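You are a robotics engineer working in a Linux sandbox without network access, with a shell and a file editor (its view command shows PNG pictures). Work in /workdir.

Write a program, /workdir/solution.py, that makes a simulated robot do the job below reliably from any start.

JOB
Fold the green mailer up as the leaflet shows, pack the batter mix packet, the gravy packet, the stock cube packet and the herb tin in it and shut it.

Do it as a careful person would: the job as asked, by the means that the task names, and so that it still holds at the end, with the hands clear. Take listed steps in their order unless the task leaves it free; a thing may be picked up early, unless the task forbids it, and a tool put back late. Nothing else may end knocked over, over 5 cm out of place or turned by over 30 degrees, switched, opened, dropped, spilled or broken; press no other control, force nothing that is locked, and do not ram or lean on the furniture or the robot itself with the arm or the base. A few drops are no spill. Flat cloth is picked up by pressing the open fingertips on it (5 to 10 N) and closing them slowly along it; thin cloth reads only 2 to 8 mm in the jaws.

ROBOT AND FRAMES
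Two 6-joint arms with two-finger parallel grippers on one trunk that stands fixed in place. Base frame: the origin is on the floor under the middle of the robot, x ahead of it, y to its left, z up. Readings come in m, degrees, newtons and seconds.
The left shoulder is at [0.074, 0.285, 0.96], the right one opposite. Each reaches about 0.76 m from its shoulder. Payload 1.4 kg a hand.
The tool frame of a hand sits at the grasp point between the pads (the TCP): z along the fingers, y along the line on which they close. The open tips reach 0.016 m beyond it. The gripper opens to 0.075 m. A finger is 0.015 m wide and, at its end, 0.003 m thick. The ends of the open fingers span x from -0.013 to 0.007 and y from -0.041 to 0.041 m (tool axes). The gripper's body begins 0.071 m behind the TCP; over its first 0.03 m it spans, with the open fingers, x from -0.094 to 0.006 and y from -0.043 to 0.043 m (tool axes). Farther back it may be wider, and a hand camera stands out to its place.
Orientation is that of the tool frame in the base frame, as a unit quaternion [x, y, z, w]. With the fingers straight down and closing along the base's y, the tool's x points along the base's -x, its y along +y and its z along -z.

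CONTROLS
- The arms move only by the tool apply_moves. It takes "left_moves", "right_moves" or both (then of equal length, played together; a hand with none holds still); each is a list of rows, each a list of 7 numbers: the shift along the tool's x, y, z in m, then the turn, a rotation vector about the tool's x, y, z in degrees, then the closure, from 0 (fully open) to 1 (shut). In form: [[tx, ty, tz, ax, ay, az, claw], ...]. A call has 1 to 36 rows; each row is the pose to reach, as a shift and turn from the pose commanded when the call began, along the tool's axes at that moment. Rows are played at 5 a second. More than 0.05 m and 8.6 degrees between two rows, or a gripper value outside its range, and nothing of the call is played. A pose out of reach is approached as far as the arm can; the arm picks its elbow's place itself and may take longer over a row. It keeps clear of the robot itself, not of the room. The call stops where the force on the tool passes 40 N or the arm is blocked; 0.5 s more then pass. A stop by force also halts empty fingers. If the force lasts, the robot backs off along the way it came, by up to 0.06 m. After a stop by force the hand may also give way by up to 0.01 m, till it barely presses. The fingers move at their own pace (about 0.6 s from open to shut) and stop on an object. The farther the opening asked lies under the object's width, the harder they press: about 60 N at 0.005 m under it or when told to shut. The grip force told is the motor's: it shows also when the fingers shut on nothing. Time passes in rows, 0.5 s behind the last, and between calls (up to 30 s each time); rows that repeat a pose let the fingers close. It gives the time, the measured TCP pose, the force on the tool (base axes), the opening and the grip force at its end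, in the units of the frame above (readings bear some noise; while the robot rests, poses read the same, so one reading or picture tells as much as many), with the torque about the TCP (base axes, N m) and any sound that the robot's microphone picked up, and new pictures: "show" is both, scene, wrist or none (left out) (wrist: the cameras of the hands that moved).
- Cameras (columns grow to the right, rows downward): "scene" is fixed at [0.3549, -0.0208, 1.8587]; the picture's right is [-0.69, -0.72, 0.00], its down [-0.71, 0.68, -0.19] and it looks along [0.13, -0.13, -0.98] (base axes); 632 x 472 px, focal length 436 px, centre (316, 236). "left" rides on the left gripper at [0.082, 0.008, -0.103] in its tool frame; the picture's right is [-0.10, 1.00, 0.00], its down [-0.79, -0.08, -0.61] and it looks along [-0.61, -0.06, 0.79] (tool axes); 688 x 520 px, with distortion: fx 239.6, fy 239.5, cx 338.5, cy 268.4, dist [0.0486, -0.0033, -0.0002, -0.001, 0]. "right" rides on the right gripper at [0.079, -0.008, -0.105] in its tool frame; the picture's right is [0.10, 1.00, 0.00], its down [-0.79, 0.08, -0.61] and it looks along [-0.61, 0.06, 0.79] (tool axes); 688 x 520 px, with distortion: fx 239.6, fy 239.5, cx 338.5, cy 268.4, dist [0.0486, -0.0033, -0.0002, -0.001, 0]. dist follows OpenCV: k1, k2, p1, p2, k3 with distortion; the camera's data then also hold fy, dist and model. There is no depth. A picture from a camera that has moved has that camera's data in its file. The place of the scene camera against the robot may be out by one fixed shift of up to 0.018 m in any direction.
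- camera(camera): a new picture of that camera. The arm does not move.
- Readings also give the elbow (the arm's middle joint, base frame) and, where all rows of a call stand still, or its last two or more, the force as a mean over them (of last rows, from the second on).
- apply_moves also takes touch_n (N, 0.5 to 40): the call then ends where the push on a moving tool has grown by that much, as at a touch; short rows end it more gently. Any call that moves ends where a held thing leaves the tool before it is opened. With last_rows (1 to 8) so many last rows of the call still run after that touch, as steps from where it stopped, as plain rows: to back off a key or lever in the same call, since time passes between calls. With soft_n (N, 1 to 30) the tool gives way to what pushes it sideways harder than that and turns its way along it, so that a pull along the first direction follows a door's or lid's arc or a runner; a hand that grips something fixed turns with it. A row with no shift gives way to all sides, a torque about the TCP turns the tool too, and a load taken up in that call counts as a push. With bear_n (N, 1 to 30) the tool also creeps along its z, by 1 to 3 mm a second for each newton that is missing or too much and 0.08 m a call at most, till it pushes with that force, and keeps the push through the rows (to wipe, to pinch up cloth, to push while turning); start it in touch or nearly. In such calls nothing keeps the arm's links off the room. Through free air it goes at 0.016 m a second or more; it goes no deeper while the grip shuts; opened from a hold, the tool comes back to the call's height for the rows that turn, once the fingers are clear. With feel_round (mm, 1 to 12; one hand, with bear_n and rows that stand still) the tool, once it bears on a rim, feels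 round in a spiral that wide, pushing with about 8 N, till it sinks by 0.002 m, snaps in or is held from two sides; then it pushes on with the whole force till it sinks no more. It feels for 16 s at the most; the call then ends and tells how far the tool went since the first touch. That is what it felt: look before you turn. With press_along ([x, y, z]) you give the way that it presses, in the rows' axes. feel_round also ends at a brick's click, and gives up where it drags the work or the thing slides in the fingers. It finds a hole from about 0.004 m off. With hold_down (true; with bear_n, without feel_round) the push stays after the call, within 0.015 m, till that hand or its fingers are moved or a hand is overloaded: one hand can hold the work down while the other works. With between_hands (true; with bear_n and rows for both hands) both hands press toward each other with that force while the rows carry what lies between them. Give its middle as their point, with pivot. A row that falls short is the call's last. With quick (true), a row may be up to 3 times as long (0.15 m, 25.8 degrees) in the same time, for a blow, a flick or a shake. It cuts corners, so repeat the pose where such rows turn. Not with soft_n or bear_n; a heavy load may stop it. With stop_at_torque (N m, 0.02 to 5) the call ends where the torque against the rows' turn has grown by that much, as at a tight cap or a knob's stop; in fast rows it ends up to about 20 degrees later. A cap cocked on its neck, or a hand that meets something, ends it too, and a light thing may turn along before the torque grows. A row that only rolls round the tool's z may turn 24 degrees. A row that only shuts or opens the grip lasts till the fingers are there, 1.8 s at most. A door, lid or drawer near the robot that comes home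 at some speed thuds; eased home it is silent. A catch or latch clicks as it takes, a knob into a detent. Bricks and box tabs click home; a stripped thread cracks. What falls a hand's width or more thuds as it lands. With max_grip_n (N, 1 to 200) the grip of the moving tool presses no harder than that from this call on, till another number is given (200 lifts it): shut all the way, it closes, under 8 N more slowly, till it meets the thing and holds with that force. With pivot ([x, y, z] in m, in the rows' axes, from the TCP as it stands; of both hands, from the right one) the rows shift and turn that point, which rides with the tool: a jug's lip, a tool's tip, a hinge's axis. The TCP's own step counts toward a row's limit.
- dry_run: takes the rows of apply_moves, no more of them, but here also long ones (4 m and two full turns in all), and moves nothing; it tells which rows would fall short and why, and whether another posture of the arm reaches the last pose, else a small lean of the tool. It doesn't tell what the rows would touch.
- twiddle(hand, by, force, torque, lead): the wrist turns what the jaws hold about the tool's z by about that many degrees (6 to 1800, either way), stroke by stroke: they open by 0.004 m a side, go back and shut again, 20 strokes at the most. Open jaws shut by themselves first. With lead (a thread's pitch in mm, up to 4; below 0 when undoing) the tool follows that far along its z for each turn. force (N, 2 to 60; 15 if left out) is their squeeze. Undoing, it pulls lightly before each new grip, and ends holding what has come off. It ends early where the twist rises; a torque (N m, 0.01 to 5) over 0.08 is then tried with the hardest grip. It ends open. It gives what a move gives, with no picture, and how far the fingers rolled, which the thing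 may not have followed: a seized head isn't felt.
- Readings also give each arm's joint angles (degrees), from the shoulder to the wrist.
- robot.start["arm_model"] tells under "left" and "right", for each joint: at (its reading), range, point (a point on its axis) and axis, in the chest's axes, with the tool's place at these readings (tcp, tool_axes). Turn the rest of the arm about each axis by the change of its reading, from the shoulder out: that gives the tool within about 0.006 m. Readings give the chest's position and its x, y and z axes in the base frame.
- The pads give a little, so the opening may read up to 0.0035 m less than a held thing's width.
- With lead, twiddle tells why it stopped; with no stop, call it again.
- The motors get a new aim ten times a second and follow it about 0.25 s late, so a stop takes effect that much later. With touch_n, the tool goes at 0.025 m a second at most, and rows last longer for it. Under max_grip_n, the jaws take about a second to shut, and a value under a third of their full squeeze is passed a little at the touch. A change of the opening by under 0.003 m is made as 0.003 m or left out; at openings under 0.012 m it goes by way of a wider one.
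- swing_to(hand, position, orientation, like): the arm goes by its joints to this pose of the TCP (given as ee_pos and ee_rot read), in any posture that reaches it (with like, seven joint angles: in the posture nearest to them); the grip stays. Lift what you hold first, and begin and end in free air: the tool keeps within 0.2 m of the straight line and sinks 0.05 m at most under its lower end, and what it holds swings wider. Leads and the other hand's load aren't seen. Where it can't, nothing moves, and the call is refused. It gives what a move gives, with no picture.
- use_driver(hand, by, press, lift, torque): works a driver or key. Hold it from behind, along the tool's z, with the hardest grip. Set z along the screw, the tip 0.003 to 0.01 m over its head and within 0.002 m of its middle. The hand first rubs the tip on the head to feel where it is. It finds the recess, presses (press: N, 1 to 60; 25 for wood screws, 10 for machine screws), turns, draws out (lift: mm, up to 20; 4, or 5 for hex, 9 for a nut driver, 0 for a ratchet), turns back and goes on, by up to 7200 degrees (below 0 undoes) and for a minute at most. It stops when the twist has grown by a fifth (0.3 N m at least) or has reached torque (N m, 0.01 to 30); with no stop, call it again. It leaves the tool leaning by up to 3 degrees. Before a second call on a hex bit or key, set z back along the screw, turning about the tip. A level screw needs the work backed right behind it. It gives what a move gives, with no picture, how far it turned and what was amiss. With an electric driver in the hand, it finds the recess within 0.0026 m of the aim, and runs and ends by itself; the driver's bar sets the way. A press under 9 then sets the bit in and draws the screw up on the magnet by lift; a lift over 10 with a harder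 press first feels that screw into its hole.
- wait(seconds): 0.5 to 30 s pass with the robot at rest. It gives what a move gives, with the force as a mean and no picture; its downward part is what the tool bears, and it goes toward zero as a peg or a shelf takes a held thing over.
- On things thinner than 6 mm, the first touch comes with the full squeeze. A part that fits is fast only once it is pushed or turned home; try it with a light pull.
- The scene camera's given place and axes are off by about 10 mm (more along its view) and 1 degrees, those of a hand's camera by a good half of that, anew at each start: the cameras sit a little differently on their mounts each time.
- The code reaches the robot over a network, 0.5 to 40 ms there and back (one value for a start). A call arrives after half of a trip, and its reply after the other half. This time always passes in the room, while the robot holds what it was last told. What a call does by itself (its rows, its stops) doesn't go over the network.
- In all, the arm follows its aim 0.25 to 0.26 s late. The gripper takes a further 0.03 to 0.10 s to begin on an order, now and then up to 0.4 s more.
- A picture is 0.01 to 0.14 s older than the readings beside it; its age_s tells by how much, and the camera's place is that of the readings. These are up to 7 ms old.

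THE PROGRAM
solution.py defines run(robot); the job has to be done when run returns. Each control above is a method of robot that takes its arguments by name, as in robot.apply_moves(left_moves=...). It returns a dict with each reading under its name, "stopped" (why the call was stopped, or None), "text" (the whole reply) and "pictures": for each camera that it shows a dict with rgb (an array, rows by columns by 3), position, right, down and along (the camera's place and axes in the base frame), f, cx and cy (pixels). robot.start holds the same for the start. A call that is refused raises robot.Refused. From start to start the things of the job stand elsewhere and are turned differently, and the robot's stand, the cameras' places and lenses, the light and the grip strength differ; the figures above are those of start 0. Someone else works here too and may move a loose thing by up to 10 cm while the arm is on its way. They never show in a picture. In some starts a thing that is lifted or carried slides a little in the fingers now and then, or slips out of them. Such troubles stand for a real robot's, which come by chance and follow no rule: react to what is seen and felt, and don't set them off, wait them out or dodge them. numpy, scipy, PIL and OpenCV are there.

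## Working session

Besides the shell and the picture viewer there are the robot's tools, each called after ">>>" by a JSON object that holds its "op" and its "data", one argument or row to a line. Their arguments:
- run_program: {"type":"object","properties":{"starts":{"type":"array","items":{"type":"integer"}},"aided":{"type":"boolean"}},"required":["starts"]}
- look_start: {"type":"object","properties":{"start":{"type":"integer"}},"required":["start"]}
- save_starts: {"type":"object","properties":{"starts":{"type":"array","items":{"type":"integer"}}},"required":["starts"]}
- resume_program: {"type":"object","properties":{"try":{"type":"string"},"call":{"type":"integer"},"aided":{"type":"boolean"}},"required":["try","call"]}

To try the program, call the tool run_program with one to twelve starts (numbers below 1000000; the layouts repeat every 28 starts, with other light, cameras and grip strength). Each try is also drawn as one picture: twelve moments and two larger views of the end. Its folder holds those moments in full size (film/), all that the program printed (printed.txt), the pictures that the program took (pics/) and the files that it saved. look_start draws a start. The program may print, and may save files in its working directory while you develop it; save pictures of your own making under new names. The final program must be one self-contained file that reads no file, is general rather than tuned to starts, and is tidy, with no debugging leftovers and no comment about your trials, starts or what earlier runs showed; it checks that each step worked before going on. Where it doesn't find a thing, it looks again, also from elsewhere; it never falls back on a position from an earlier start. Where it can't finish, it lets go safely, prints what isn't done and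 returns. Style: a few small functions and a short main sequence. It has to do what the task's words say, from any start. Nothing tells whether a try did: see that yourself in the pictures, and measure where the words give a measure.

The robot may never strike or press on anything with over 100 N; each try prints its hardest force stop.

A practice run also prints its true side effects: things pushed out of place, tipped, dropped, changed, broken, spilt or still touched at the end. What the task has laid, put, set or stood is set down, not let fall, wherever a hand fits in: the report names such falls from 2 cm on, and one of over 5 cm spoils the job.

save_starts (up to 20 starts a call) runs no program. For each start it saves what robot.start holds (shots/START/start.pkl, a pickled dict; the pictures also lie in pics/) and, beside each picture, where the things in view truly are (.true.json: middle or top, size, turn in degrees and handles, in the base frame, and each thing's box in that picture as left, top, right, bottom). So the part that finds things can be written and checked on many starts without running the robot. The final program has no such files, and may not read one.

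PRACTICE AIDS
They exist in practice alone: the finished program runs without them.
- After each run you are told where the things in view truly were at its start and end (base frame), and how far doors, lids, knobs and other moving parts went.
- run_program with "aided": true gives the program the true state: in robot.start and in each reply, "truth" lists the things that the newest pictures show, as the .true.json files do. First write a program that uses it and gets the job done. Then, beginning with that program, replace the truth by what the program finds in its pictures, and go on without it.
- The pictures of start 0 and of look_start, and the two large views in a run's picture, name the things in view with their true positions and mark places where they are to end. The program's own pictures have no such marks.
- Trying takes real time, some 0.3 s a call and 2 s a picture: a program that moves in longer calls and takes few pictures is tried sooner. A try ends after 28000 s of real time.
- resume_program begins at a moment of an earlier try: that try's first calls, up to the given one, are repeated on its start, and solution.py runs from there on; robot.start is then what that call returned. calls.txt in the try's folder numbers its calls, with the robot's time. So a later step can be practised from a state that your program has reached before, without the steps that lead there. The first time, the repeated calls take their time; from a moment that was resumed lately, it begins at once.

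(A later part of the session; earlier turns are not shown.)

```bash
cd /workdir; cat src/d_rig.py src/g_main.py
```

```text
# ---------------------------------------------------------------- moving the arms

Aim = namedtuple('Aim', 'place rot gap force', defaults=[None] * 4)
NO_FORCE = vec(0, 0, 0)


def between(a, b, share):
    return Aim(a.place + share * (b.place - a.place), blend(a.rot, b.rot, share),
               a.gap + share * (b.gap - a.gap), a.force + share * (b.force - a.force))


def shifted(aim, shift):
    return aim._replace(place=aim.place + shift)


def rows_needed(a, b, step, turn_step, force_step):
    return int(1 + 0.999 * max(np.linalg.norm(b.place - a.place) / step,
                               np.linalg.norm(turn_between(a.rot, b.rot)) / turn_step,
                               np.linalg.norm(b.force - a.force) / force_step))


def in_rows(starts, paths, *limits):
    """Cut the arms' paths into equally many rows. What an aim leaves out stays as it was."""
    rows = [starts]
    for k in range(max(map(len, paths.values()))):
        last = rows[-1]
        aims = {arm: Aim(*(old if new is None else np.array(new, float)
                           for old, new in zip(last[arm], path[min(k, len(path) - 1)])))
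                for arm, path in paths.items()}
        count = max(rows_needed(last[arm], aims[arm], *limits) for arm in aims)
        rows += [{arm: between(last[arm], aims[arm], (n + 1) / count) for arm in aims} for n in range(count)]
    return rows[1:]


class Arm:
    """Leads a point of the tool through aims in the mailer's frame. An aim's force is what the point should exert."""

    def __init__(self, rig, hand):
        self.rig, self.hand, self.side = rig, hand, SIDE[hand]
        self.point, self.gap = FINGERTIP, min(self.opening(), FULL_GAP)
        self.start_afresh()

    def start_afresh(self):
        self.joints = self.reading()
        self.told = Aim(*read_pose(self.rig.reply, self.hand), self.gap, NO_FORCE)
        self.force, self.trend, self.trim = NO_FORCE, np.zeros(6), np.zeros(6)

    @property
    def other(self):
        return self.rig.arms[OTHER[self.hand]]

    def mirrored(self, x, y, z):
        """A place on this arm's side of the mailer."""
        return vec(self.side * x, y, z)

    def reading(self):
        return read_joints(self.rig.reply, self.hand)

    def opening(self):
        return self.rig.reply[self.hand + '_finger_gap'] * 1000

    def is_pressing(self):
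        return self.force.any()

    def errors(self, joints):
        return self.rig.tracker.joint_errors(self.hand, joints)

    def aim_at(self, joints):
        pose, axes = posture(self.hand, joints + self.errors(joints)), self.rig.axes()
        return Aim(self.rig.from_base(pose.tcp + pose.rot @ self.point), axes.T @ pose.rot, self.gap, self.force @ axes)

    def aim(self):
        return self.aim_at(self.joints)

    def felt_place(self):
        return self.aim_at(self.reading()).place

    def joints_at(self, aim):
        return nearest_joints(self.hand, self.rig.to_base(aim.place), self.rig.axes() @ aim.rot, self.point, self.errors)

    def lead_with(self, across=0.0):
        """Lead the middle between the fingertips from now on, or a point that far toward one of them."""
        self.point = FINGERTIP + vec(0, across, 0)

    def levers(self):
        pose = posture(self.hand, self.joints)
        return np.cross(pose.axes, pose.tcp + pose.rot @ self.point - pose.points)

    def order(self, aim):
        """The pose to ask for, so that the soft, sticky joints bring the point to the aim."""
        joints = self.joints_at(aim)
        self.trend = np.clip(self.trend + np.clip((joints - self.joints) / 0.3, -1, 1), -1, 1)
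        self.joints, self.gap, self.force = joints, aim.gap, self.rig.axes() @ aim.force
        friction = vec(0.35, 0.5 + 0.09 * abs(weight_torques(self.hand, joints)[1]), 0.6, 0.7, 0.65, 0.6)
        asked = joints + friction * self.trend + self.levers() @ self.force / JOINT_STIFFNESS + self.trim
        return Aim(*posture(self.hand, np.clip(asked, JOINT_LOW, JOINT_HIGH))[:2], aim.gap, NO_FORCE)

    def catch_up(self, most):
        """Ask for more where a joint trails, up to what makes a force of `most`."""
        limit = most * np.linalg.norm(self.levers(), axis=1) / JOINT_STIFFNESS + 0.7
        self.trim = np.clip(self.trim + 0.7 * (self.joints - self.reading()), -limit, limit)

    def row(self, order):
        shift = (order.place - self.told.place) @ self.told.rot / 1000
        return np.r_[shift, turn_between(self.told.rot, order.rot), np.clip(1 - order.gap / FULL_GAP, 0, 1)].tolist()

    def move(self, *aims, **options):
        self.rig.move({self: aims}, **options)

    def grip(self, gap, force=None, rows=6):
        """Move the fingers alone."""
        self.gap = gap
        self.rig.play([{self: self.told._replace(gap=gap)}] * rows, force)

    def stay(self):
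        """Tell the arm to stay where it is, so that it is known again what it was last told."""
        read = [self.rig.reply[self.hand + name] for name in ('_ee_pos', '_ee_rot', '_joint angles')]
        self.rig.robot.swing_to(hand=self.hand, position=read[0], orientation=read[1], like=read[2])

    def crowding(self, aims, with_others=True):
        """A measure of how near the arm comes to its limits, the table and the trunk, the mailer and the other arm."""
        shape, total = self.rig.tracker.shape(), 0
        others, other_radii = arm_balls(self.other.hand, self.other.joints, self.other.gap)
        for aim in aims:
            joints = joints_for(self.hand, self.rig.to_base(aim.place - aim.rot @ self.point), self.rig.axes() @ aim.rot)
            middles, radii = arm_balls(self.hand, joints, aim.gap)
            distances = [middles[:, 2] - TABLE - 25, box_distance(middles, *TRUNK)]
            if with_others:
                distances += [shape.distance(middles), np.min(cdist(middles, others) - other_radii, axis=1)]
            room = np.min(distances - radii, axis=1)
            total += np.sum(np.maximum(25 - room, 0) ** 2) + np.clip(5 - joint_room(joints), 0, 20) ** 2
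        return total

    def route(self, places, goal):
        """Aims through the places, the tool turning on the way as its joints would."""
        way = np.cumsum([0, *np.linalg.norm(np.diff(places, axis=0), axis=1) + 1])
        change = self.joints_at(goal) - self.joints
        shares = np.union1d(np.linspace(0, 1, int(2 + max(way[-1] / 35, abs(change).max() / 12))), way / way[-1])
        return [Aim(vec(*(np.interp(share * way[-1], way, column) for column in np.transpose(places))),
                    self.aim_at(self.joints + share * change).rot, goal.gap if share > 0.3 else self.gap, NO_FORCE)
                for share in shares[1:]]

    def travel(self, goal):
        """Go through free air by the roomiest of a few ways."""
        start, end = self.aim().place, goal.place
        aside = self.mirrored(max(230, *self.side * vec(start[0], end[0])), -30, max(140, (start[2] + end[2]) / 2))
        ways = [[], [aside], [start + 60 * UP, aside], [aside, end + 60 * UP]]
        for height in max(start[2], end[2]) + vec(0, 40, 90):
            ways.append([vec(*start[:2], height), vec(*end[:2], height)])
        routes = [self.route([start, *way, end], goal) for way in ways]
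        touched = self.rig.touched
        self.move(*min(routes, key=lambda aims: self.crowding(aims) + 10 * len(aims)), step=40, turn_step=7.5, hold=2)
        self.rig.touched = touched

    def approach(self, goal):
        """Go near the work, and take a closer look from there."""
        self.travel(goal)
        self.rig.glance(self.hand)

    def withdraw(self, gap=None, shift=75 * UP):
        """Ease off, let go, and draw back."""
        self.move(Aim(force=NO_FORCE), force_step=6, hold=2)
        if gap:
            self.grip(gap, rows=3)
        self.move(shifted(self.aim(), shift), hold=0)

    def stand_back(self):
        self.lead_with()
        self.travel(WATCHING[self.hand])


WATCHING = {'left': Aim(vec(-170, -10, 170), lean(150, 10, 35), 0),
            'right': Aim(vec(200, -40, 150), lean(160, 170, 30), 0)}


class Rig:
    """The robot, and what it knows of the mailer."""

    def __init__(self, robot):
        self.robot, self.reply = robot, robot.start
        self.tracker, self.touched, self.unsure = Tracker(), False, []
        self.spot, self.listening_to, self.clicks = None, None, Counter()
        self.arms = {hand: Arm(self, hand) for hand in SIDE}
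        self.left, self.right = self.arms.values()

    def axes(self):
        return rz(self.tracker.frame()[1])

    def to_base(self, place):
        return self.tracker.frame()[0] + place @ self.axes().T

    def from_base(self, place):
        return (place - self.tracker.frame()[0]) @ self.axes()

    def local(self, aim):
        """An aim in the base frame, with its height taken from the table, as one in the mailer's frame."""
        return aim._replace(place=self.from_base(aim.place + TABLE * UP), rot=self.axes().T @ aim.rot)

    def angle(self, crease):
        return self.tracker[crease][0]

    def shape(self, changes=()):
        """The mailer in its own frame, with some of its creases at other angles."""
        return Shape({**self.tracker.angles(), **dict(changes)})

    def view(self, camera):
        return View(camera, self.robot.camera(camera=camera)['pictures'][camera], self.reply)

    def expect(self, crease, angle):
        """Take a crease to be at this angle, till the next full look has tried the others too."""
        self.tracker.assume(crease, angle, 8)
        self.unsure.append(crease)

    def glance(self, hand):
        if not self.tracker.update([self.view(hand)], [], self.touched):
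            self.touched = True
            self.look()
        self.touched = False

    def look(self):
        """Fit the model to new pictures from the scene camera and from each hand that isn't pressing."""
        views = [self.view('scene')] + [self.view(hand) for hand, arm in self.arms.items() if not arm.is_pressing()]
        if not self.tracker.update(views, self.unsure, self.touched):
            raise Stopped("the pictures don't show the mailer as expected")
        self.touched, self.unsure = False, []
        return views

    def wait(self, seconds):
        self.note(self.robot.wait(seconds=seconds))

    def note(self, reply):
        self.reply = reply
        self.clicks[self.listening_to] += reply.get('heard', '').count('click')

    def send(self, orders, grip):
        """Send rows of orders. Gives those that were left undone, and why."""
        paths = {arm: [row[arm] for row in orders] for arm in orders[0]}
        orders = in_rows({arm: arm.told for arm in paths}, paths, 48, 8.4, 1)
        while orders:
            moves = {arm.hand + '_moves': [arm.row(row[arm]) for row in orders[:36]] for arm in paths}
            self.note(self.robot.apply_moves(**moves, **{'max_grip_n': grip} if grip else {}))
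            trouble = self.reply['stopped'] or ''.join(re.findall('out of reach.*', self.reply['text']))
            if trouble:
                rows = [*map(int, re.findall(r'row (\d+)', trouble)), len(orders)]
                return orders[min(rows) - 1:], trouble
            for arm in paths:
                arm.told = orders[:36][-1][arm]
            orders = orders[36:]
        return [], None

    def play(self, orders, grip=None):
        """Play rows of orders, going on after a passing hitch: card that gives in the jaws reads as a lost grip."""
        for _ in range(4):
            wanted = {arm: arm.told for arm in self.arms.values()}
            orders, trouble = self.send(orders, grip)
            if not trouble:
                return
            if self.reply['stopped']:
                orders = [{**wanted, **row} for row in orders]
            else:
                for arm in orders[0]:
                    arm.stay()
            for arm, order in orders[0].items():
                arm.told = Aim(*read_pose(self.reply, arm.hand), order.gap, NO_FORCE)
            if 'left the tool' not in trouble and 'out of reach' not in trouble:
                break
        for arm in orders[0]:
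            arm.start_afresh()
        raise Stopped(trouble)

    def move(self, paths, step=25, turn_step=5, force_step=2, hold=1, track=0, most=4, keep=False, grip=None):
        """Lead the arms along their paths. With `track`, make up for their lag after every so many rows."""
        rows = in_rows({arm: arm.aim() for arm in paths}, paths, step, turn_step, force_step)
        rows += rows[-1:] * hold
        self.touched = True
        for arm in paths:
            arm.trim = arm.trim * bool(track or keep)
        for first in range(0, len(rows), track or len(rows)):
            self.play([{arm: arm.order(aim) for arm, aim in row.items()} for row in rows[first:][:track or None]], grip)
            for arm in paths if track else ():
                arm.catch_up(most)


# ---------------------------------------------------------------- the job

STEPS = (
    ('find the mailer', survey),
    ('lay it within reach', lambda rig: until(rig, lambda: on_spot(rig), slide_blank)),
    ('fold the front wall', lambda rig: until(rig, lambda: rig.angle('front') > 84, raise_front)),
    ('fold the back wall', lambda rig: until(rig, lambda: rig.angle('back') > 50, raise_back)),
    ('fold the ears in', lambda rig: fold_on_both_sides(rig, 'front ear', 'back ear')),
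    ('fold the side walls', fold_side_walls),
    ("fold the lid's wings", lambda rig: fold_on_both_sides(rig, 'wing')),
    ('fold the tuck flap and shut the lid', shut_lid),
)


def run(robot):
    rig = Rig(robot)
    for number, (_, step) in enumerate(STEPS):
        try:
            step(rig)
        except (Unfinished, Stopped, robot.Refused) as trouble:
            print(f'Gave up ({trouble}). Not done:', '; '.join(name for name, _ in STEPS[number:]))
            let_go(rig)
            return
    print('The mailer is folded, packed and shut.')
```

```bash
cd /workdir; cat src/a_base.py src/b_model.py; cat dev/mk.sh; cat dev/sum.sh; ls dev; ls runs | tail -12
```

```text
"""Fold the green mailer, pack the three packets and the herb tin in it, and shut it.

A model of the mailer's panels is fitted to the pictures. The fit tells where the mailer
lies, how far each crease is folded, and how far the arms are off their readings. Each
step is planned from that fit, checked with new pictures, and repeated if it fell short.

Lengths are in mm, angles in degrees and forces in N. In the mailer's frame the origin
lies on the table under the middle of its floor, x points to its right wall and y to its lid.
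"""
import re
from collections import Counter, namedtuple

import cv2
import numpy as np
from scipy.ndimage import map_coordinates
from scipy.optimize import least_squares
from scipy.spatial.distance import cdist
from scipy.spatial.transform import Rotation

TABLE = 740.0
SIDE = {'left': -1, 'right': 1}
OTHER = {'left': 'right', 'right': 'left'}


class Unfinished(Exception):
    """A step that can't be done."""


class Stopped(Exception):
    """A hand met something that it didn't expect."""


# ---------------------------------------------------------------- geometry

def vec(*values):
    return np.array(values, float)


def unit(v):
    return v / (np.linalg.norm(v, axis=-1, keepdims=True) + 1e-12)


def cos(angle):
    return np.cos(np.radians(angle))


def sin(angle):
    return np.sin(np.radians(angle))


def atan(y, x):
    return np.degrees(np.arctan2(y, x))


def heading(angle):
    return vec(cos(angle), sin(angle), 0)


def turn(rotation_vector):
    return cv2.Rodrigues(np.radians(np.array(rotation_vector, float)))[0]


def turn_between(a, b):
    """The rotation vector, in a's axes, that takes orientation a to b."""
    return np.degrees(cv2.Rodrigues(a.T @ b)[0].ravel())


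def rx(angle):
    return turn([angle, 0, 0])


def rz(angle):
    return turn([0, 0, angle])


def blend(a, b, share):
    return a @ turn(share * turn_between(a, b))


def box_distance(points, low, high):
    return np.linalg.norm(points - np.clip(points, low, high), axis=-1)


UP = vec(0, 0, 1)
FINGERS_DOWN = np.diag([-1.0, 1, -1])


def lean(roll, toward=0, tilt=0):
    """Fingers down, their sloping side facing `roll`, their tips swung `toward` a heading."""
    return turn(np.cross(heading(toward), UP) * tilt) @ rz(roll) @ FINGERS_DOWN


# ---------------------------------------------------------------- the arms' build

JOINT_LOW = vec(-148, -88, 2, -88, 2, -118)
JOINT_HIGH = vec(173, 118, 175, 88, 178, 118)
JOINT_ZERO = vec(0, 0, 90, 90, 90, 0)
JOINT_POINTS = vec((60, 0, 919.1), (80, 0, 960), (80, 0, 1224), (325, 0, 1284), (325, 0, 1210), (325, 0, 1174.7))
JOINT_STIFFNESS = vec(80, 80, 80, 10, 10, 10) * 1000 * np.pi / 180    # N mm a degree
FINGERTIP = vec(-3, 0, 16)
FULL_GAP = 75.0
TRUNK = vec((-70, -430, 830), (170, 430, 890))

Posture = namedtuple('Posture', 'tcp rot points axes')


def posture(hand, joints):
    """The tool's pose and the joints' axes in the base frame."""
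    s = -SIDE[hand]
    shoulder = vec(0, 300 * s, 0)
    rest_axes = vec((0, 0, -s), (0, 1, 0), (0, 1, 0), (0, 1, 0), (s, 0, 0), (0, 0, s))
    rot, shift, points, axes = np.eye(3), shoulder, [], []
    for point, axis, angle in zip(JOINT_POINTS, rest_axes, joints - JOINT_ZERO):
        points.append(rot @ point + shift)
        axes.append(rot @ axis)
        rot = rot @ turn(axis * angle)
        shift = points[-1] - rot @ point
    return Posture(rot @ vec(281, 0, 1043.7) + shift, rot @ FINGERS_DOWN, np.array(points), np.array(axes))


def joints_for(hand, tcp, rot):
    """The joint angles of a tool pose. Those of a pose out of reach lie outside their range."""
    s = -SIDE[hand]
    wrist = tcp + rot @ vec(-44, 0, -166.3) - vec(60, 300 * s, 960)
    azimuth = atan(wrist[1], wrist[0])
    m = rz(-azimuth) @ rot @ FINGERS_DOWN
    pitch, swing, roll = atan(m[0, 2], m[2, 2]), atan(-m[1, 2], np.hypot(m[1, 0], m[1, 1])), atan(m[1, 0], m[1, 1])
    out, up = np.hypot(*wrist[:2]) - 20 + 74 * sin(pitch), wrist[2] + 74 * cos(pitch)
    upper, fore = 264, np.hypot(245, 60)
    elbow = np.degrees(np.arccos(np.clip((out ** 2 + up ** 2 - upper ** 2 - fore ** 2) / (2 * upper * fore), -1, 1)))
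    lift = atan(out, up) - atan(fore * sin(elbow), upper + fore * cos(elbow))
    bend = elbow + atan(60, 245) if elbow > 0 else upper + fore - np.hypot(out, up)
    return vec(-s * azimuth, lift, bend, pitch - lift - bend + 180, 90 + s * swing, s * roll)


def joint_room(joints):
    """How far the nearest joint is from its limit; a stretched elbow counts as one."""
    return min((joints - JOINT_LOW).min(), (JOINT_HIGH - joints).min(), joints[2] - 25)


def nearest_joints(hand, place, rot, point, errors):
    """Joint readings that bring a point of the tool to a place, giving up some lean if need be."""
    true = joints_for(hand, place - rot @ point, rot)
    error = errors(true - errors(true))
    if joint_room(true - error) >= 3:
        return true - error

    def miss(joints):
        pose = posture(hand, joints + error)
        return np.r_[pose.tcp + pose.rot @ point - place, 0.3 * turn_between(pose.rot, rot)]

    low, high = JOINT_LOW + vec(3, 3, 26, 3, 3, 3), JOINT_HIGH - 3
    return least_squares(miss, np.clip(true - error, low + 1, high - 1), bounds=(low, high), max_nfev=30).x


def weight_torques(hand, joints):
    """What the arm's own weight loads each joint with, in N m."""
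    pose = posture(hand, joints)
    p = pose.points
    links = ((1.2, (p[1] + p[2]) / 2), (1.0, (p[2] + p[3]) / 2), (0.45, p[4]), (0.4, p[5]),
             (0.6, pose.tcp + pose.rot @ vec(-40, 0, -110)))
    levers = np.cross(pose.axes, UP)
    torques = np.zeros(6)
    for carried_by, (mass, middle) in enumerate(links, 2):
        torques[:carried_by] += mass * 9.81e-3 * np.sum((middle - p) * levers, axis=1)[:carried_by]
    return torques


def arm_balls(hand, joints, gap):
    """Middles and radii of balls that fill the arm. The last three are its camera and bracket."""
    pose = posture(hand, joints)
    p = pose.points
    limbs = [*np.linspace(p[1], p[2], 6), *np.linspace(p[2], p[3], 6)[1:], p[4] + 30 * -SIDE[hand] * pose.axes[4]]
    tool = [(-44, 0, z, 38) for z in (-165, -135)]
    tool += [(x, y, -90, 26) for x in (-72, -44, -16) for y in (-28, 28)]
    for s in (-1, 1):
        tool += [(x, s * (gap / 2 + y), z, r) for x, y, z, r in
                 ((-3, 1, 11, 6), (-6, 1, 0, 9), (-11, 1, -14, 13), (-10, 4, -34, 16), (-28, 4, -36, 16),
                  (-12, 8, -58, 18), (-44, 8, -60, 18))]
    tool = np.array(tool + [(25, 0, -112, 16), (52, 0, -118, 16), (86, 0, -112, 28)])
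    middles = np.r_[limbs, pose.tcp + tool[:, :3] @ pose.rot.T]
    return middles, np.r_[np.full(len(limbs), 46), tool[:, 3]]


# ---------------------------------------------------------------- the mailer's build

CARD = 3.0
Panel = namedtuple('Panel', 'parent hinge outward outline')


def make_panels():
    """The flat blank, with each panel after the one that it hangs on."""
    def whole(half):
        return half + [(-x, y) for x, y in half[::-1]]

    ear = [(105, 69), (162, 69), (166, 73), (166, 113.5), (141, 126), (105, 128.5)]
    wing = [(96.5, 133), (112, 139), (125, 149), (140, 167), (152.3, 188), (152.3, 234), (96.5, 254)]
    panels = {
        'floor': Panel(None, (0, 0), 0, whole([(108, -66.5), (108, 66.5)])),
        'front': Panel('floor', (0, -66.5), -90,
                       whole([(0, -120.5), (7.4, -123.6), (10.5, -131), (105, -131), (105, -66.5)])),
        'back': Panel('floor', (0, 66.5), 90, whole([(105, 66.5), (105, 131)])),
        'lid': Panel('back', (0, 131), 90, whole([(96.5, 131), (96.5, 260.7)])),
        'tuck': Panel('lid', (0, 260.7), 90, whole([(92, 260.7), (92, 299), (89, 309), (82, 316), (72, 319)])),
    }
    for hand, s in SIDE.items():
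        for name, parent, hinge, outline in (
                ('front ear', 'front', 105, [(x, -y) for x, y in ear[::-1]]),
                ('back ear', 'back', 105, ear),
                ('wing', 'lid', 96.5, wing),
                ('outer', 'floor', 108, [(108, -67.3), (173.3, -67.3), (173.3, 67.3), (108, 67.3)]),
                ('top', hand + ' outer', 173.3, [(173.3, -63), (180, -63), (180, 63), (173.3, 63)]),
                ('inner', hand + ' top', 180, [(180, -63), (243, -60), (243, 60), (180, 63)])):
            panels[f'{hand} {name}'] = Panel(parent, (s * hinge, 0), 90 - 90 * s,
                                             [(s * x, y) for x, y in outline[::s]])
    return panels


PANELS = make_panels()
CREASES = list(PANELS)[1:]
PANEL_BOXES = np.array([[(*bound(panel.outline, axis=0), 0) for panel in PANELS.values()] for bound in (np.min, np.max)])
MAP_ORIGIN, MAP_SCALE = vec(260, 140), 2


def hangs_on(name, crease):
    return name is not None and (name == crease or hangs_on(PANELS[name].parent, crease))


def make_panel_map():
    """The flat blank as a picture of panel numbers, with -1 where there is no card."""
    picture = np.full((470 * MAP_SCALE, 520 * MAP_SCALE), -1, np.int16)
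    for number, panel in enumerate(PANELS.values()):
        cv2.fillPoly(picture, [np.int32(np.round((panel.outline + MAP_ORIGIN) * MAP_SCALE))], number)
    return picture


PANEL_MAP = make_panel_map()
MOVED_BY = np.array([[hangs_on(name, crease) for crease in CREASES] for name in PANELS])


def panel_at(flat):
    """The numbers of the panels at points of the flat blank."""
    cell = np.clip((flat[..., :2] + MAP_ORIGIN) * MAP_SCALE + 0.5, 0, vec(*PANEL_MAP.shape[::-1]) - 1).astype(int)
    return PANEL_MAP[cell[..., 1], cell[..., 0]]


Rim = namedtuple('Rim', 'panel flat outward cut')


def make_rim(spacing=6):
    """Points along the panels' outlines; `cut` marks those on an open cut edge."""
    rows = []
    for number, panel in enumerate(PANELS.values()):
        corners = np.c_[panel.outline, np.zeros(len(panel.outline))]
        for a, b in zip(corners, np.roll(corners, -1, axis=0)):
            count = int(np.linalg.norm(b - a) / spacing)
            rows += [(number, a + (b - a) * (k + 0.5) / count, np.cross(unit(b - a), UP)) for k in range(count)]
    panel, flat, outward = map(np.array, zip(*rows))
    tab = (abs(flat[:, 0]) > 242) & (abs(abs(flat[:, 1]) - 35) < 14)
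    return Rim(*(part[~tab] for part in (panel, flat, outward, panel_at(flat + outward) < 0)))


RIM = make_rim()


class Shape:
    """The mailer with its creases at given angles: for each panel, flat points map to rot @ point + shift."""

    def __init__(self, angles, origin=vec(0, 0, 0), yaw=0.0):
        placed = {'floor': (rz(yaw), origin + UP * CARD / 2)}
        self.hinges = []
        for name in CREASES:
            panel = PANELS[name]
            rot, shift = placed[panel.parent]
            hinge, axis = vec(*panel.hinge, 0), heading(panel.outward - 90)
            folded = rot @ turn(axis * angles.get(name, 0))
            placed[name] = (folded, shift + (rot - folded) @ hinge)
            self.hinges.append((rot @ hinge + shift, rot @ axis))
        self.placed = placed
        self.rots, self.shifts = map(np.array, zip(*placed.values()))

    def point(self, name, x, y, inward=0.0):
        """A point of the flat blank, `inward` off the middle of the card toward its inner face."""
        rot, shift = self.placed[name]
        return rot @ vec(x, y, inward) + shift

    def inward(self, name):
        return self.placed[name][0][:, 2]

    def outlines(self):
        return [np.array([self.point(name, *corner) for corner in panel.outline]) for name, panel in PANELS.items()]

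    def distance(self, points):
        flat = (points - self.shifts[:, None]) @ self.rots
        return box_distance(flat, *PANEL_BOXES[:, :, None]).min(axis=0)

    def first_hit(self, eye, targets):
        """Where the rays from the eye meet card, as a share of the way to their targets."""
        start = np.einsum('pij,pi->pj', self.rots, eye - self.shifts)[:, None]
        rays = (targets - eye) @ self.rots
        share = -start[..., 2] / (rays[..., 2] + 1e-9)
        on_card = panel_at(start + share[..., None] * rays) == np.arange(len(PANELS))[:, None]
        return np.where(on_card & (share > 0), share, np.inf).min(axis=0)
# usage: bash dev/mk.sh ["python lines"]  -> development solution.py
cd /workdir; cat src/[a-z]_*.py > dev/core.py; cat dev/core.py dev/wrap.py > solution.py; echo "$1" >> solution.py
# usage: sum.sh RUN [regex]  -> compact view of the logs
for d in /workdir/runs/$1_start*; do echo "--- $d"; grep -E "^==|^EXC|   !#|LOOK s|$2^PACK" $d/log.txt | sed -E 's/ real=[0-9]+//; s/out of reach, approached as f/OOR/' | cut -c1-170; done
__pycache__
best.pkl
boxm.py
build.sh
cam.py
capfit.py
caps.pkl
col.py
core.py
dry.pkl
ed.py
errfit.py
fit0.py
jl.py
kin.py
layouts.pkl
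lib.py
mk.sh
mock.py
mock2.py
mont.py
ops.py
plan.py
poses.pkl
refine.py
relook.py
sh2.sh
sh3.sh
show.sh
snaps.py
sum.sh
vis.py
wrap.py
092_start12
092_start21
092_start7
092_start9
093_start21
094_start9
095_start9
096_start9
097_start9
098_start9
099_start9
100_start9
```

```bash
cd /workdir; cat src/c_track.py
```

```text
# ---------------------------------------------------------------- pictures

Lens = namedtuple('Lens', 'eye axes')
Edges = namedtuple('Edges', 'panel points across open')


def greenness(rgb):
    """Above 0.06 on the mailer's faces; below it on wood, on grey things and on the card's cut edges."""
    red, green, blue = cv2.split(cv2.GaussianBlur(rgb.astype(np.float32), (0, 0), 0.7))
    return (green - np.maximum(red, 0.88 * blue)) / (green + red + 20)


def twists(points, axes):
    """The motions (shift of the base frame's origin, turn) made by a degree about each axis."""
    return np.radians(np.c_[np.cross(points, axes), axes])


def pose_twists(place, axes):
    return np.r_[np.c_[axes.T, np.zeros((3, 3))], twists(np.tile(place, (3, 1)), axes.T)]


def read_pose(reply, hand):
    return vec(*reply[hand + '_ee_pos']) * 1000, Rotation.from_quat(reply[hand + '_ee_rot']).as_matrix()


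def read_joints(reply, hand):
    return joints_for(hand, *read_pose(reply, hand))


class View:
    """A picture with the readings that go with it."""

    def __init__(self, camera, picture, reply):
        self.camera, self.rgb = camera, picture['rgb']
        self.green = greenness(self.rgb)
        self.focal = vec(picture['f'], picture.get('fy', picture['f']))
        self.centre = vec(picture['cx'], picture['cy'])
        self.distortion = vec(*picture.get('dist', np.zeros(5)))
        axes = Rotation.from_matrix(vec(picture['right'], picture['down'], picture['along']).T).as_matrix()
        self.given = Lens(vec(*picture['position']) * 1000, axes)
        self.joints = {hand: read_joints(reply, hand) for hand in SIDE}
        self.gaps = {hand: reply[hand + '_finger_gap'] * 1000 for hand in SIDE}

    def pixels(self, lens, points):
        local = (points - lens.eye) @ lens.axes
        flat = local[..., :2] / np.maximum(local[..., 2:], 1)
        k1, k2, p1, p2, _ = self.distortion
        square = np.minimum(np.sum(flat ** 2, axis=-1, keepdims=True), 6)
        bent = flat * (1 + k1 * square + k2 * square ** 2 + 2 * np.clip(flat, -3, 3) @ [[p2], [p1]]) + square * [p2, p1]
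        return bent * self.focal + self.centre

    def on_level(self, lens, pixels, height):
        """The points at a height over the table that these pixels show."""
        flat = cv2.undistortPoints(((pixels - self.centre) / self.focal).reshape(-1, 1, 2), np.eye(3), self.distortion)
        rays = np.c_[flat[:, 0], np.ones(len(flat))] @ lens.axes.T
        return lens.eye + rays * (TABLE + height - lens.eye[2]) / np.minimum(rays[:, 2:], -1e-3)

    def shows(self, lens, balls, points):
        """Which of the points lie in the picture, and not behind an arm."""
        pixels, sight = self.pixels(lens, points), unit(points - lens.eye)
        middles, radii = balls
        along = np.clip(sight @ (middles - lens.eye).T, 0, np.linalg.norm(points - lens.eye, axis=1)[:, None])
        clear = np.linalg.norm(lens.eye + along[..., None] * sight[:, None] - middles, axis=2) > radii
        inside = (pixels > 4) & (pixels < vec(*self.green.shape[::-1]) - 4)
        return inside.all(axis=1) & clear.all(axis=1) & (sight @ lens.axes[:, 2] > 0.3)

    def green_at(self, pixels):
        return map_coordinates(self.green, [pixels[..., 1], pixels[..., 0]], order=1, mode='nearest')

    def edges(self, lens, shape, balls, chosen=slice(None)):
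        """The points of the rim at which green should end in this picture.

        `across` is a step of about a pixel off the card; `open` marks those with no card behind.
        """
        panel, flat, outward, cut = (part[chosen] for part in RIM)
        rots = shape.rots[panel]
        points = np.einsum('nij,nj->ni', rots, flat) + shape.shifts[panel]
        outward, normal = np.einsum('nij,nj->ni', rots, outward), rots[:, :, 2]
        normal = normal * np.sign(np.sum(normal * (lens.eye - points), axis=1, keepdims=True))
        points = points + normal * CARD / 2
        reach = np.linalg.norm(points - lens.eye, axis=1)
        sight = (points - lens.eye) / reach[:, None]
        across = unit(np.cross(sight, np.cross(normal, outward)))
        across *= np.sign(np.sum(across * outward, axis=1, keepdims=True))
        pixel = reach / self.focal[0]
        cut_width = -CARD * np.sum(across * normal, axis=1) / pixel
        across *= pixel[:, None]
        is_open = np.isinf(shape.first_hit(lens.eye, points + across * (3 + 4 / pixel[:, None])))
        seen = self.shows(lens, balls, points) & (is_open | (cut & (cut_width > 1.2)))
        seen &= (1 - shape.first_hit(lens.eye, points)) * reach < 1
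        seen &= np.isfinite(shape.first_hit(lens.eye, points - across * (2 + 1 / pixel[:, None])))
        points = points + ~cut[:, None] * outward * CARD / 2
        return Edges(panel[seen], points[seen], across[seen], is_open[seen])

    def edge_strength(self, lens, edges, radius):
        """Steps across each edge, and how plainly green ends at each of them."""
        start = self.pixels(lens, edges.points)
        step = self.pixels(lens, edges.points + edges.across) - start
        steps = np.arange(-radius - 6, radius + 6.01, 0.5)
        line = start[:, None] + steps[:, None] * step[:, None]
        aside = step[:, None, ::-1] * [1.5, -1.5]
        green = sum(self.green_at(line + k * aside) for k in (-1, 0, 1)) / 3
        at = np.arange(12, len(steps) - 12)
        plain = (green[:, at - 5] > 0.06) & (np.minimum(green[:, at + 2], green[:, at + 4]) < 0.07)
        plain &= ~edges.open[:, None] | (green[:, at + 11] < 0.06)
        return steps[at], np.where(plain, np.maximum(green[:, at - 2] - green[:, at + 2], 0), 0)


# ---------------------------------------------------------------- fitting the model to pictures

ARM_DOUBTS = {
    'offset': vec(1.2, 3, 3, 3.5, 1.5, 1.5),            # of each joint's reading
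    'sag': vec(1e-3, 0.12, 0.12, 0.5, 0.5, 0.5),        # degrees for each N m of the arm's weight
    'local': vec(0.15, 0.2, 0.2, 0.3, 0.3, 0.3),        # what holds only near the posture last seen
    'mount': vec(2.5, 2.5, 2.5, 0.5, 0.5, 0.5),         # of the hand's camera, in the tool's axes
}
LOCAL_RANGE = 60.0
GOOD_FIT = 0.55


class Tracker:
    """A Kalman filter over the mailer's place and creases and the errors of the cameras and arms."""

    def __init__(self):
        doubts = {'place': vec(30, 30, 10), 'scene': vec(14, 14, 20, 1, 1, 1)}
        doubts.update({name: vec(0.3) for name in CREASES})
        doubts.update({f'{hand} {name}': doubt for hand in SIDE for name, doubt in ARM_DOUBTS.items()})
        ends = np.cumsum([len(doubt) for doubt in doubts.values()])
        self.part = {name: slice(end - len(doubt), end) for (name, doubt), end in zip(doubts.items(), ends)}
        self.state = np.zeros(ends[-1])
        self.cover = np.diag(np.concatenate(list(doubts.values())) ** 2)
        self.seen_at = {hand: np.zeros(6) for hand in SIDE}

    def __getitem__(self, name):
        return self.state[self.part[name]]

    def assume(self, name, value, doubt):
        part = self.part[name]
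        self.state[part] = value
        self.cover[part, :] = self.cover[:, part] = 0
        self.loosen(name, doubt)

    def loosen(self, name, doubt):
        part = self.part[name]
        self.cover[part, part] += np.diag(np.atleast_1d(doubt) ** 2)

    def doubt(self, name):
        return np.sqrt(np.diag(self.cover)[self.part[name]])

    def angles(self):
        return {name: self[name][0] for name in CREASES}

    def frame(self):
        x, y, yaw = self['place']
        return vec(x, y, TABLE), yaw

    def shape(self, changes=()):
        return Shape({**self.angles(), **dict(changes)}, *self.frame())

    def nearness(self, hand, joints):
        return np.exp(-np.linalg.norm(joints - self.seen_at[hand]) / LOCAL_RANGE)

    def joint_errors(self, hand, joints):
        return (self[hand + ' offset'] + self[hand + ' sag'] * weight_torques(hand, joints)
                + self[hand + ' local'] * self.nearness(hand, joints))

    def lens(self, view):
        """The camera's true pose, and how it moves with each number of the state."""
        motions = np.zeros((len(self.state), 6))
        hand = view.camera
        if hand == 'scene':
            error = self['scene']
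            lens = Lens(view.given.eye + view.given.axes @ error[:3], view.given.axes @ turn(error[3:]))
            motions[self.part['scene']] = pose_twists(*lens)
            return lens, motions
        joints, error = view.joints[hand], self[hand + ' mount']
        read, true = posture(hand, joints), posture(hand, joints + self.joint_errors(hand, joints))
        lens = Lens(true.tcp + true.rot @ (read.rot.T @ (view.given.eye - read.tcp) + error[:3]),
                    true.rot @ turn(error[3:]) @ read.rot.T @ view.given.axes)
        by_joint = twists(true.points, true.axes)
        motions[self.part[hand + ' offset']] = motions[self.part[hand + ' local']] = by_joint
        motions[self.part[hand + ' sag']] = by_joint * weight_torques(hand, joints)[:, None]
        motions[self.part[hand + ' mount']] = pose_twists(lens.eye, true.rot)
        return lens, motions

    def balls(self, view):
        """What the arms hide from this camera."""
        middles, radii = [], []
        for hand, joints in view.joints.items():
            balls = arm_balls(hand, joints + self.joint_errors(hand, joints), view.gaps[hand])
            keep = slice(-3 if hand == view.camera else None)
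            middles.append(balls[0][keep])
            radii.append(balls[1][keep] + (1 if hand == view.camera else 6))
        return np.concatenate(middles), np.concatenate(radii)

    def take_in(self, view):
        """Forget as much of an arm's local error as it has moved since its last picture."""
        hand = view.camera
        if hand in SIDE:
            kept = 0.9 * self.nearness(hand, view.joints[hand])
            part = self.part[hand + ' local']
            self.state[part] *= kept
            self.cover[part, :] *= kept
            self.cover[:, part] *= kept
            self.loosen(hand + ' local', ARM_DOUBTS['local'] * np.sqrt(1 - kept ** 2))
            self.seen_at[hand] = view.joints[hand]

    def measure(self, view, shape, widest):
        """For each edge that was found: how far off it is, how that changes with the state, and its noise."""
        lens, camera_motions = self.lens(view)
        edges = view.edges(lens, shape, self.balls(view))
        pixel = np.linalg.norm(edges.across, axis=1)
        pull = edges.across / pixel[:, None] ** 2
        wrench = np.c_[pull, np.cross(edges.points, pull)]
        slopes = -wrench @ camera_motions.T
        slopes[:, self.part['place']] = wrench @ pose_twists(self.frame()[0], np.eye(3))[[0, 1, 5]].T
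        creases = slice(self.part[CREASES[0]].start, self.part[CREASES[-1]].stop)
        slopes[:, creases] = wrench @ twists(*map(np.array, zip(*shape.hinges))).T * MOVED_BY[edges.panel]
        noise = np.hypot(0.4, 0.7 / pixel)
        radius = np.minimum(3 * np.sqrt(np.sum(slopes @ self.cover * slopes, axis=1)), widest) + 2.5 * noise
        steps, strength = view.edge_strength(lens, edges, int(radius.max(initial=1)) + 2)
        nearby = np.clip(1 - (steps / radius[:, None]) ** 2, 0, 1)
        best = np.argmax((np.minimum(strength, 0.06) + 0.1 * strength) * nearby, axis=1)
        peak = strength ** 2 * (abs(steps - steps[best, None]) <= 2)
        found = (strength * (nearby > 0)).max(axis=1, initial=0) > 0.035
        off = peak @ steps / (peak.sum(axis=1) + 1e-12)
        return off[found], slopes[found], noise[found], len(found)

    def refine(self, views):
        """Fit the state to the views. Gives how many edges then agree, and how many should."""
        prior, information = self.state.copy(), np.linalg.inv(self.cover)
        for widest in (45, 45, 32, 22, 14, 9, 5, 3, 1.5, 1):
            shape = self.shape()
            *parts, expected = zip(*(self.measure(view, shape, widest) for view in views))
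            off, slopes, noise = map(np.concatenate, parts)
            change = np.zeros(len(prior))
            for spread in (widest, widest / 3, widest / 6):
                rest = off - slopes @ change
                scale = np.hypot(noise, spread / 2)
                weights = 1 / (8 * scale ** 2 * (1 + (rest / (1.5 * scale)) ** 2))
                total = information + slopes.T * weights @ slopes
                change = np.linalg.solve(total, slopes.T * weights @ off + information @ (prior - self.state))
            self.state = self.state + change
        self.cover = np.linalg.inv(total)
        return int(np.sum(abs(off - slopes @ change) < 2 * noise + 0.5)), sum(expected)

    def agreement(self, views, crease, angles):
        """How well the pictures bear out each angle of a crease, by edges that no other panel explains."""
        chosen = MOVED_BY[RIM.panel, CREASES.index(crease)]
        shapes = [self.shape({crease: angle}) for angle in angles]
        scores = np.zeros(len(angles))
        for view in views:
            lens, balls = self.lens(view)[0], self.balls(view)
            others = np.concatenate([view.edges(lens, shape, balls, ~chosen).points for shape in shapes[::len(shapes) // 3]])
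            for k, shape in enumerate(shapes):
                edges = view.edges(lens, shape, balls, chosen)
                steps, strength = view.edge_strength(lens, edges, 7)
                slack = 1.2 + 2.5 / np.linalg.norm(edges.across, axis=1, keepdims=True)
                hits = np.minimum(strength / 0.05, 1) * np.clip(1.5 - abs(steps) / slack, 0, 1)
                its_own = np.all(cdist(view.pixels(lens, edges.points), view.pixels(lens, others)) > 1.5 * slack, axis=1)
                scores[k] += np.sum(hits.max(axis=1, initial=0)[its_own] - 0.4)
        return scores

    def search(self, view, yaws):
        """Look for the mailer's outline all over the scene camera's picture."""
        lens, _ = self.lens(view)
        evidence = np.float32((view.green > 0.07) * 1.0 - (view.green < -0.04))
        evidence = cv2.copyMakeBorder(evidence, *[80] * 4, cv2.BORDER_CONSTANT)
        origin, best = self.frame()[0], []
        for yaw in yaws:
            outlines = [view.pixels(lens, outline) for outline in Shape(self.angles(), origin, yaw).outlines()]
            low, high = np.concatenate(outlines).min(axis=0), np.concatenate(outlines).max(axis=0)
            stamp = np.zeros(np.int32(high - low + 2)[::-1], np.float32)
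            for outline in outlines:
                cv2.fillPoly(stamp, [np.int32(outline - low + 0.5)], 1)
            _, score, _, corner = cv2.minMaxLoc(cv2.matchTemplate(evidence, stamp, cv2.TM_CCORR))
            best.append((score, yaw, *(view.pixels(lens, origin) - low + corner - 80)))
        _, yaw, *pixel = max(best)
        self.assume('place', [*view.on_level(lens, vec(*pixel), 0)[0, :2], yaw], vec(20, 20, 5))

    def settle(self, views, unsure):
        """Refine, and do so again where another angle of an unsure crease suits the pictures better."""
        state, cover = self.state.copy(), self.cover.copy()
        agreeing, expected = self.refine(views)
        for crease in unsure:
            angles = [self[crease][0], *range(-50, 120, 4)]
            scores = self.agreement(views, crease, angles)
            best = angles[np.argmax(scores)]
            if abs(best - angles[0]) > 5 and scores.max() > scores[0] + 3:
                state[self.part[crease]] = best
                self.state, self.cover = state.copy(), cover.copy()
                agreeing, expected = self.refine(views)
        return (agreeing + 10) / (expected + 10)

    def update(self, views, unsure, touched):
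        """Take in new pictures. Tells whether the model fits them."""
        self.loosen('place', vec(12, 12, 5) if touched else vec(0.5, 0.5, 0.2))
        for crease in CREASES:
            self.loosen(crease, 8 if crease in unsure else 3 if touched and abs(self[crease][0]) > 5 else 0.5)
        for view in views:
            self.take_in(view)
        before = self.state.copy(), self.cover.copy()
        fits = [(self.settle(views, unsure), self.state, self.cover)]
        if fits[0][0] < GOOD_FIT:
            self.state, self.cover = before
            if views[0].camera != 'scene':
                return False
            self.locate(views[0], 48)
            fits.append((self.settle(views, unsure), self.state, self.cover))
        share, self.state, self.cover = max(fits, key=lambda fit: fit[0])
        return share > GOOD_FIT / 2

    def locate(self, view, turned_by):
        for spread, step in ((turned_by, 8), (8, 2)):
            self.search(view, self['place'][2] + np.arange(-spread, spread + 1, step))
```

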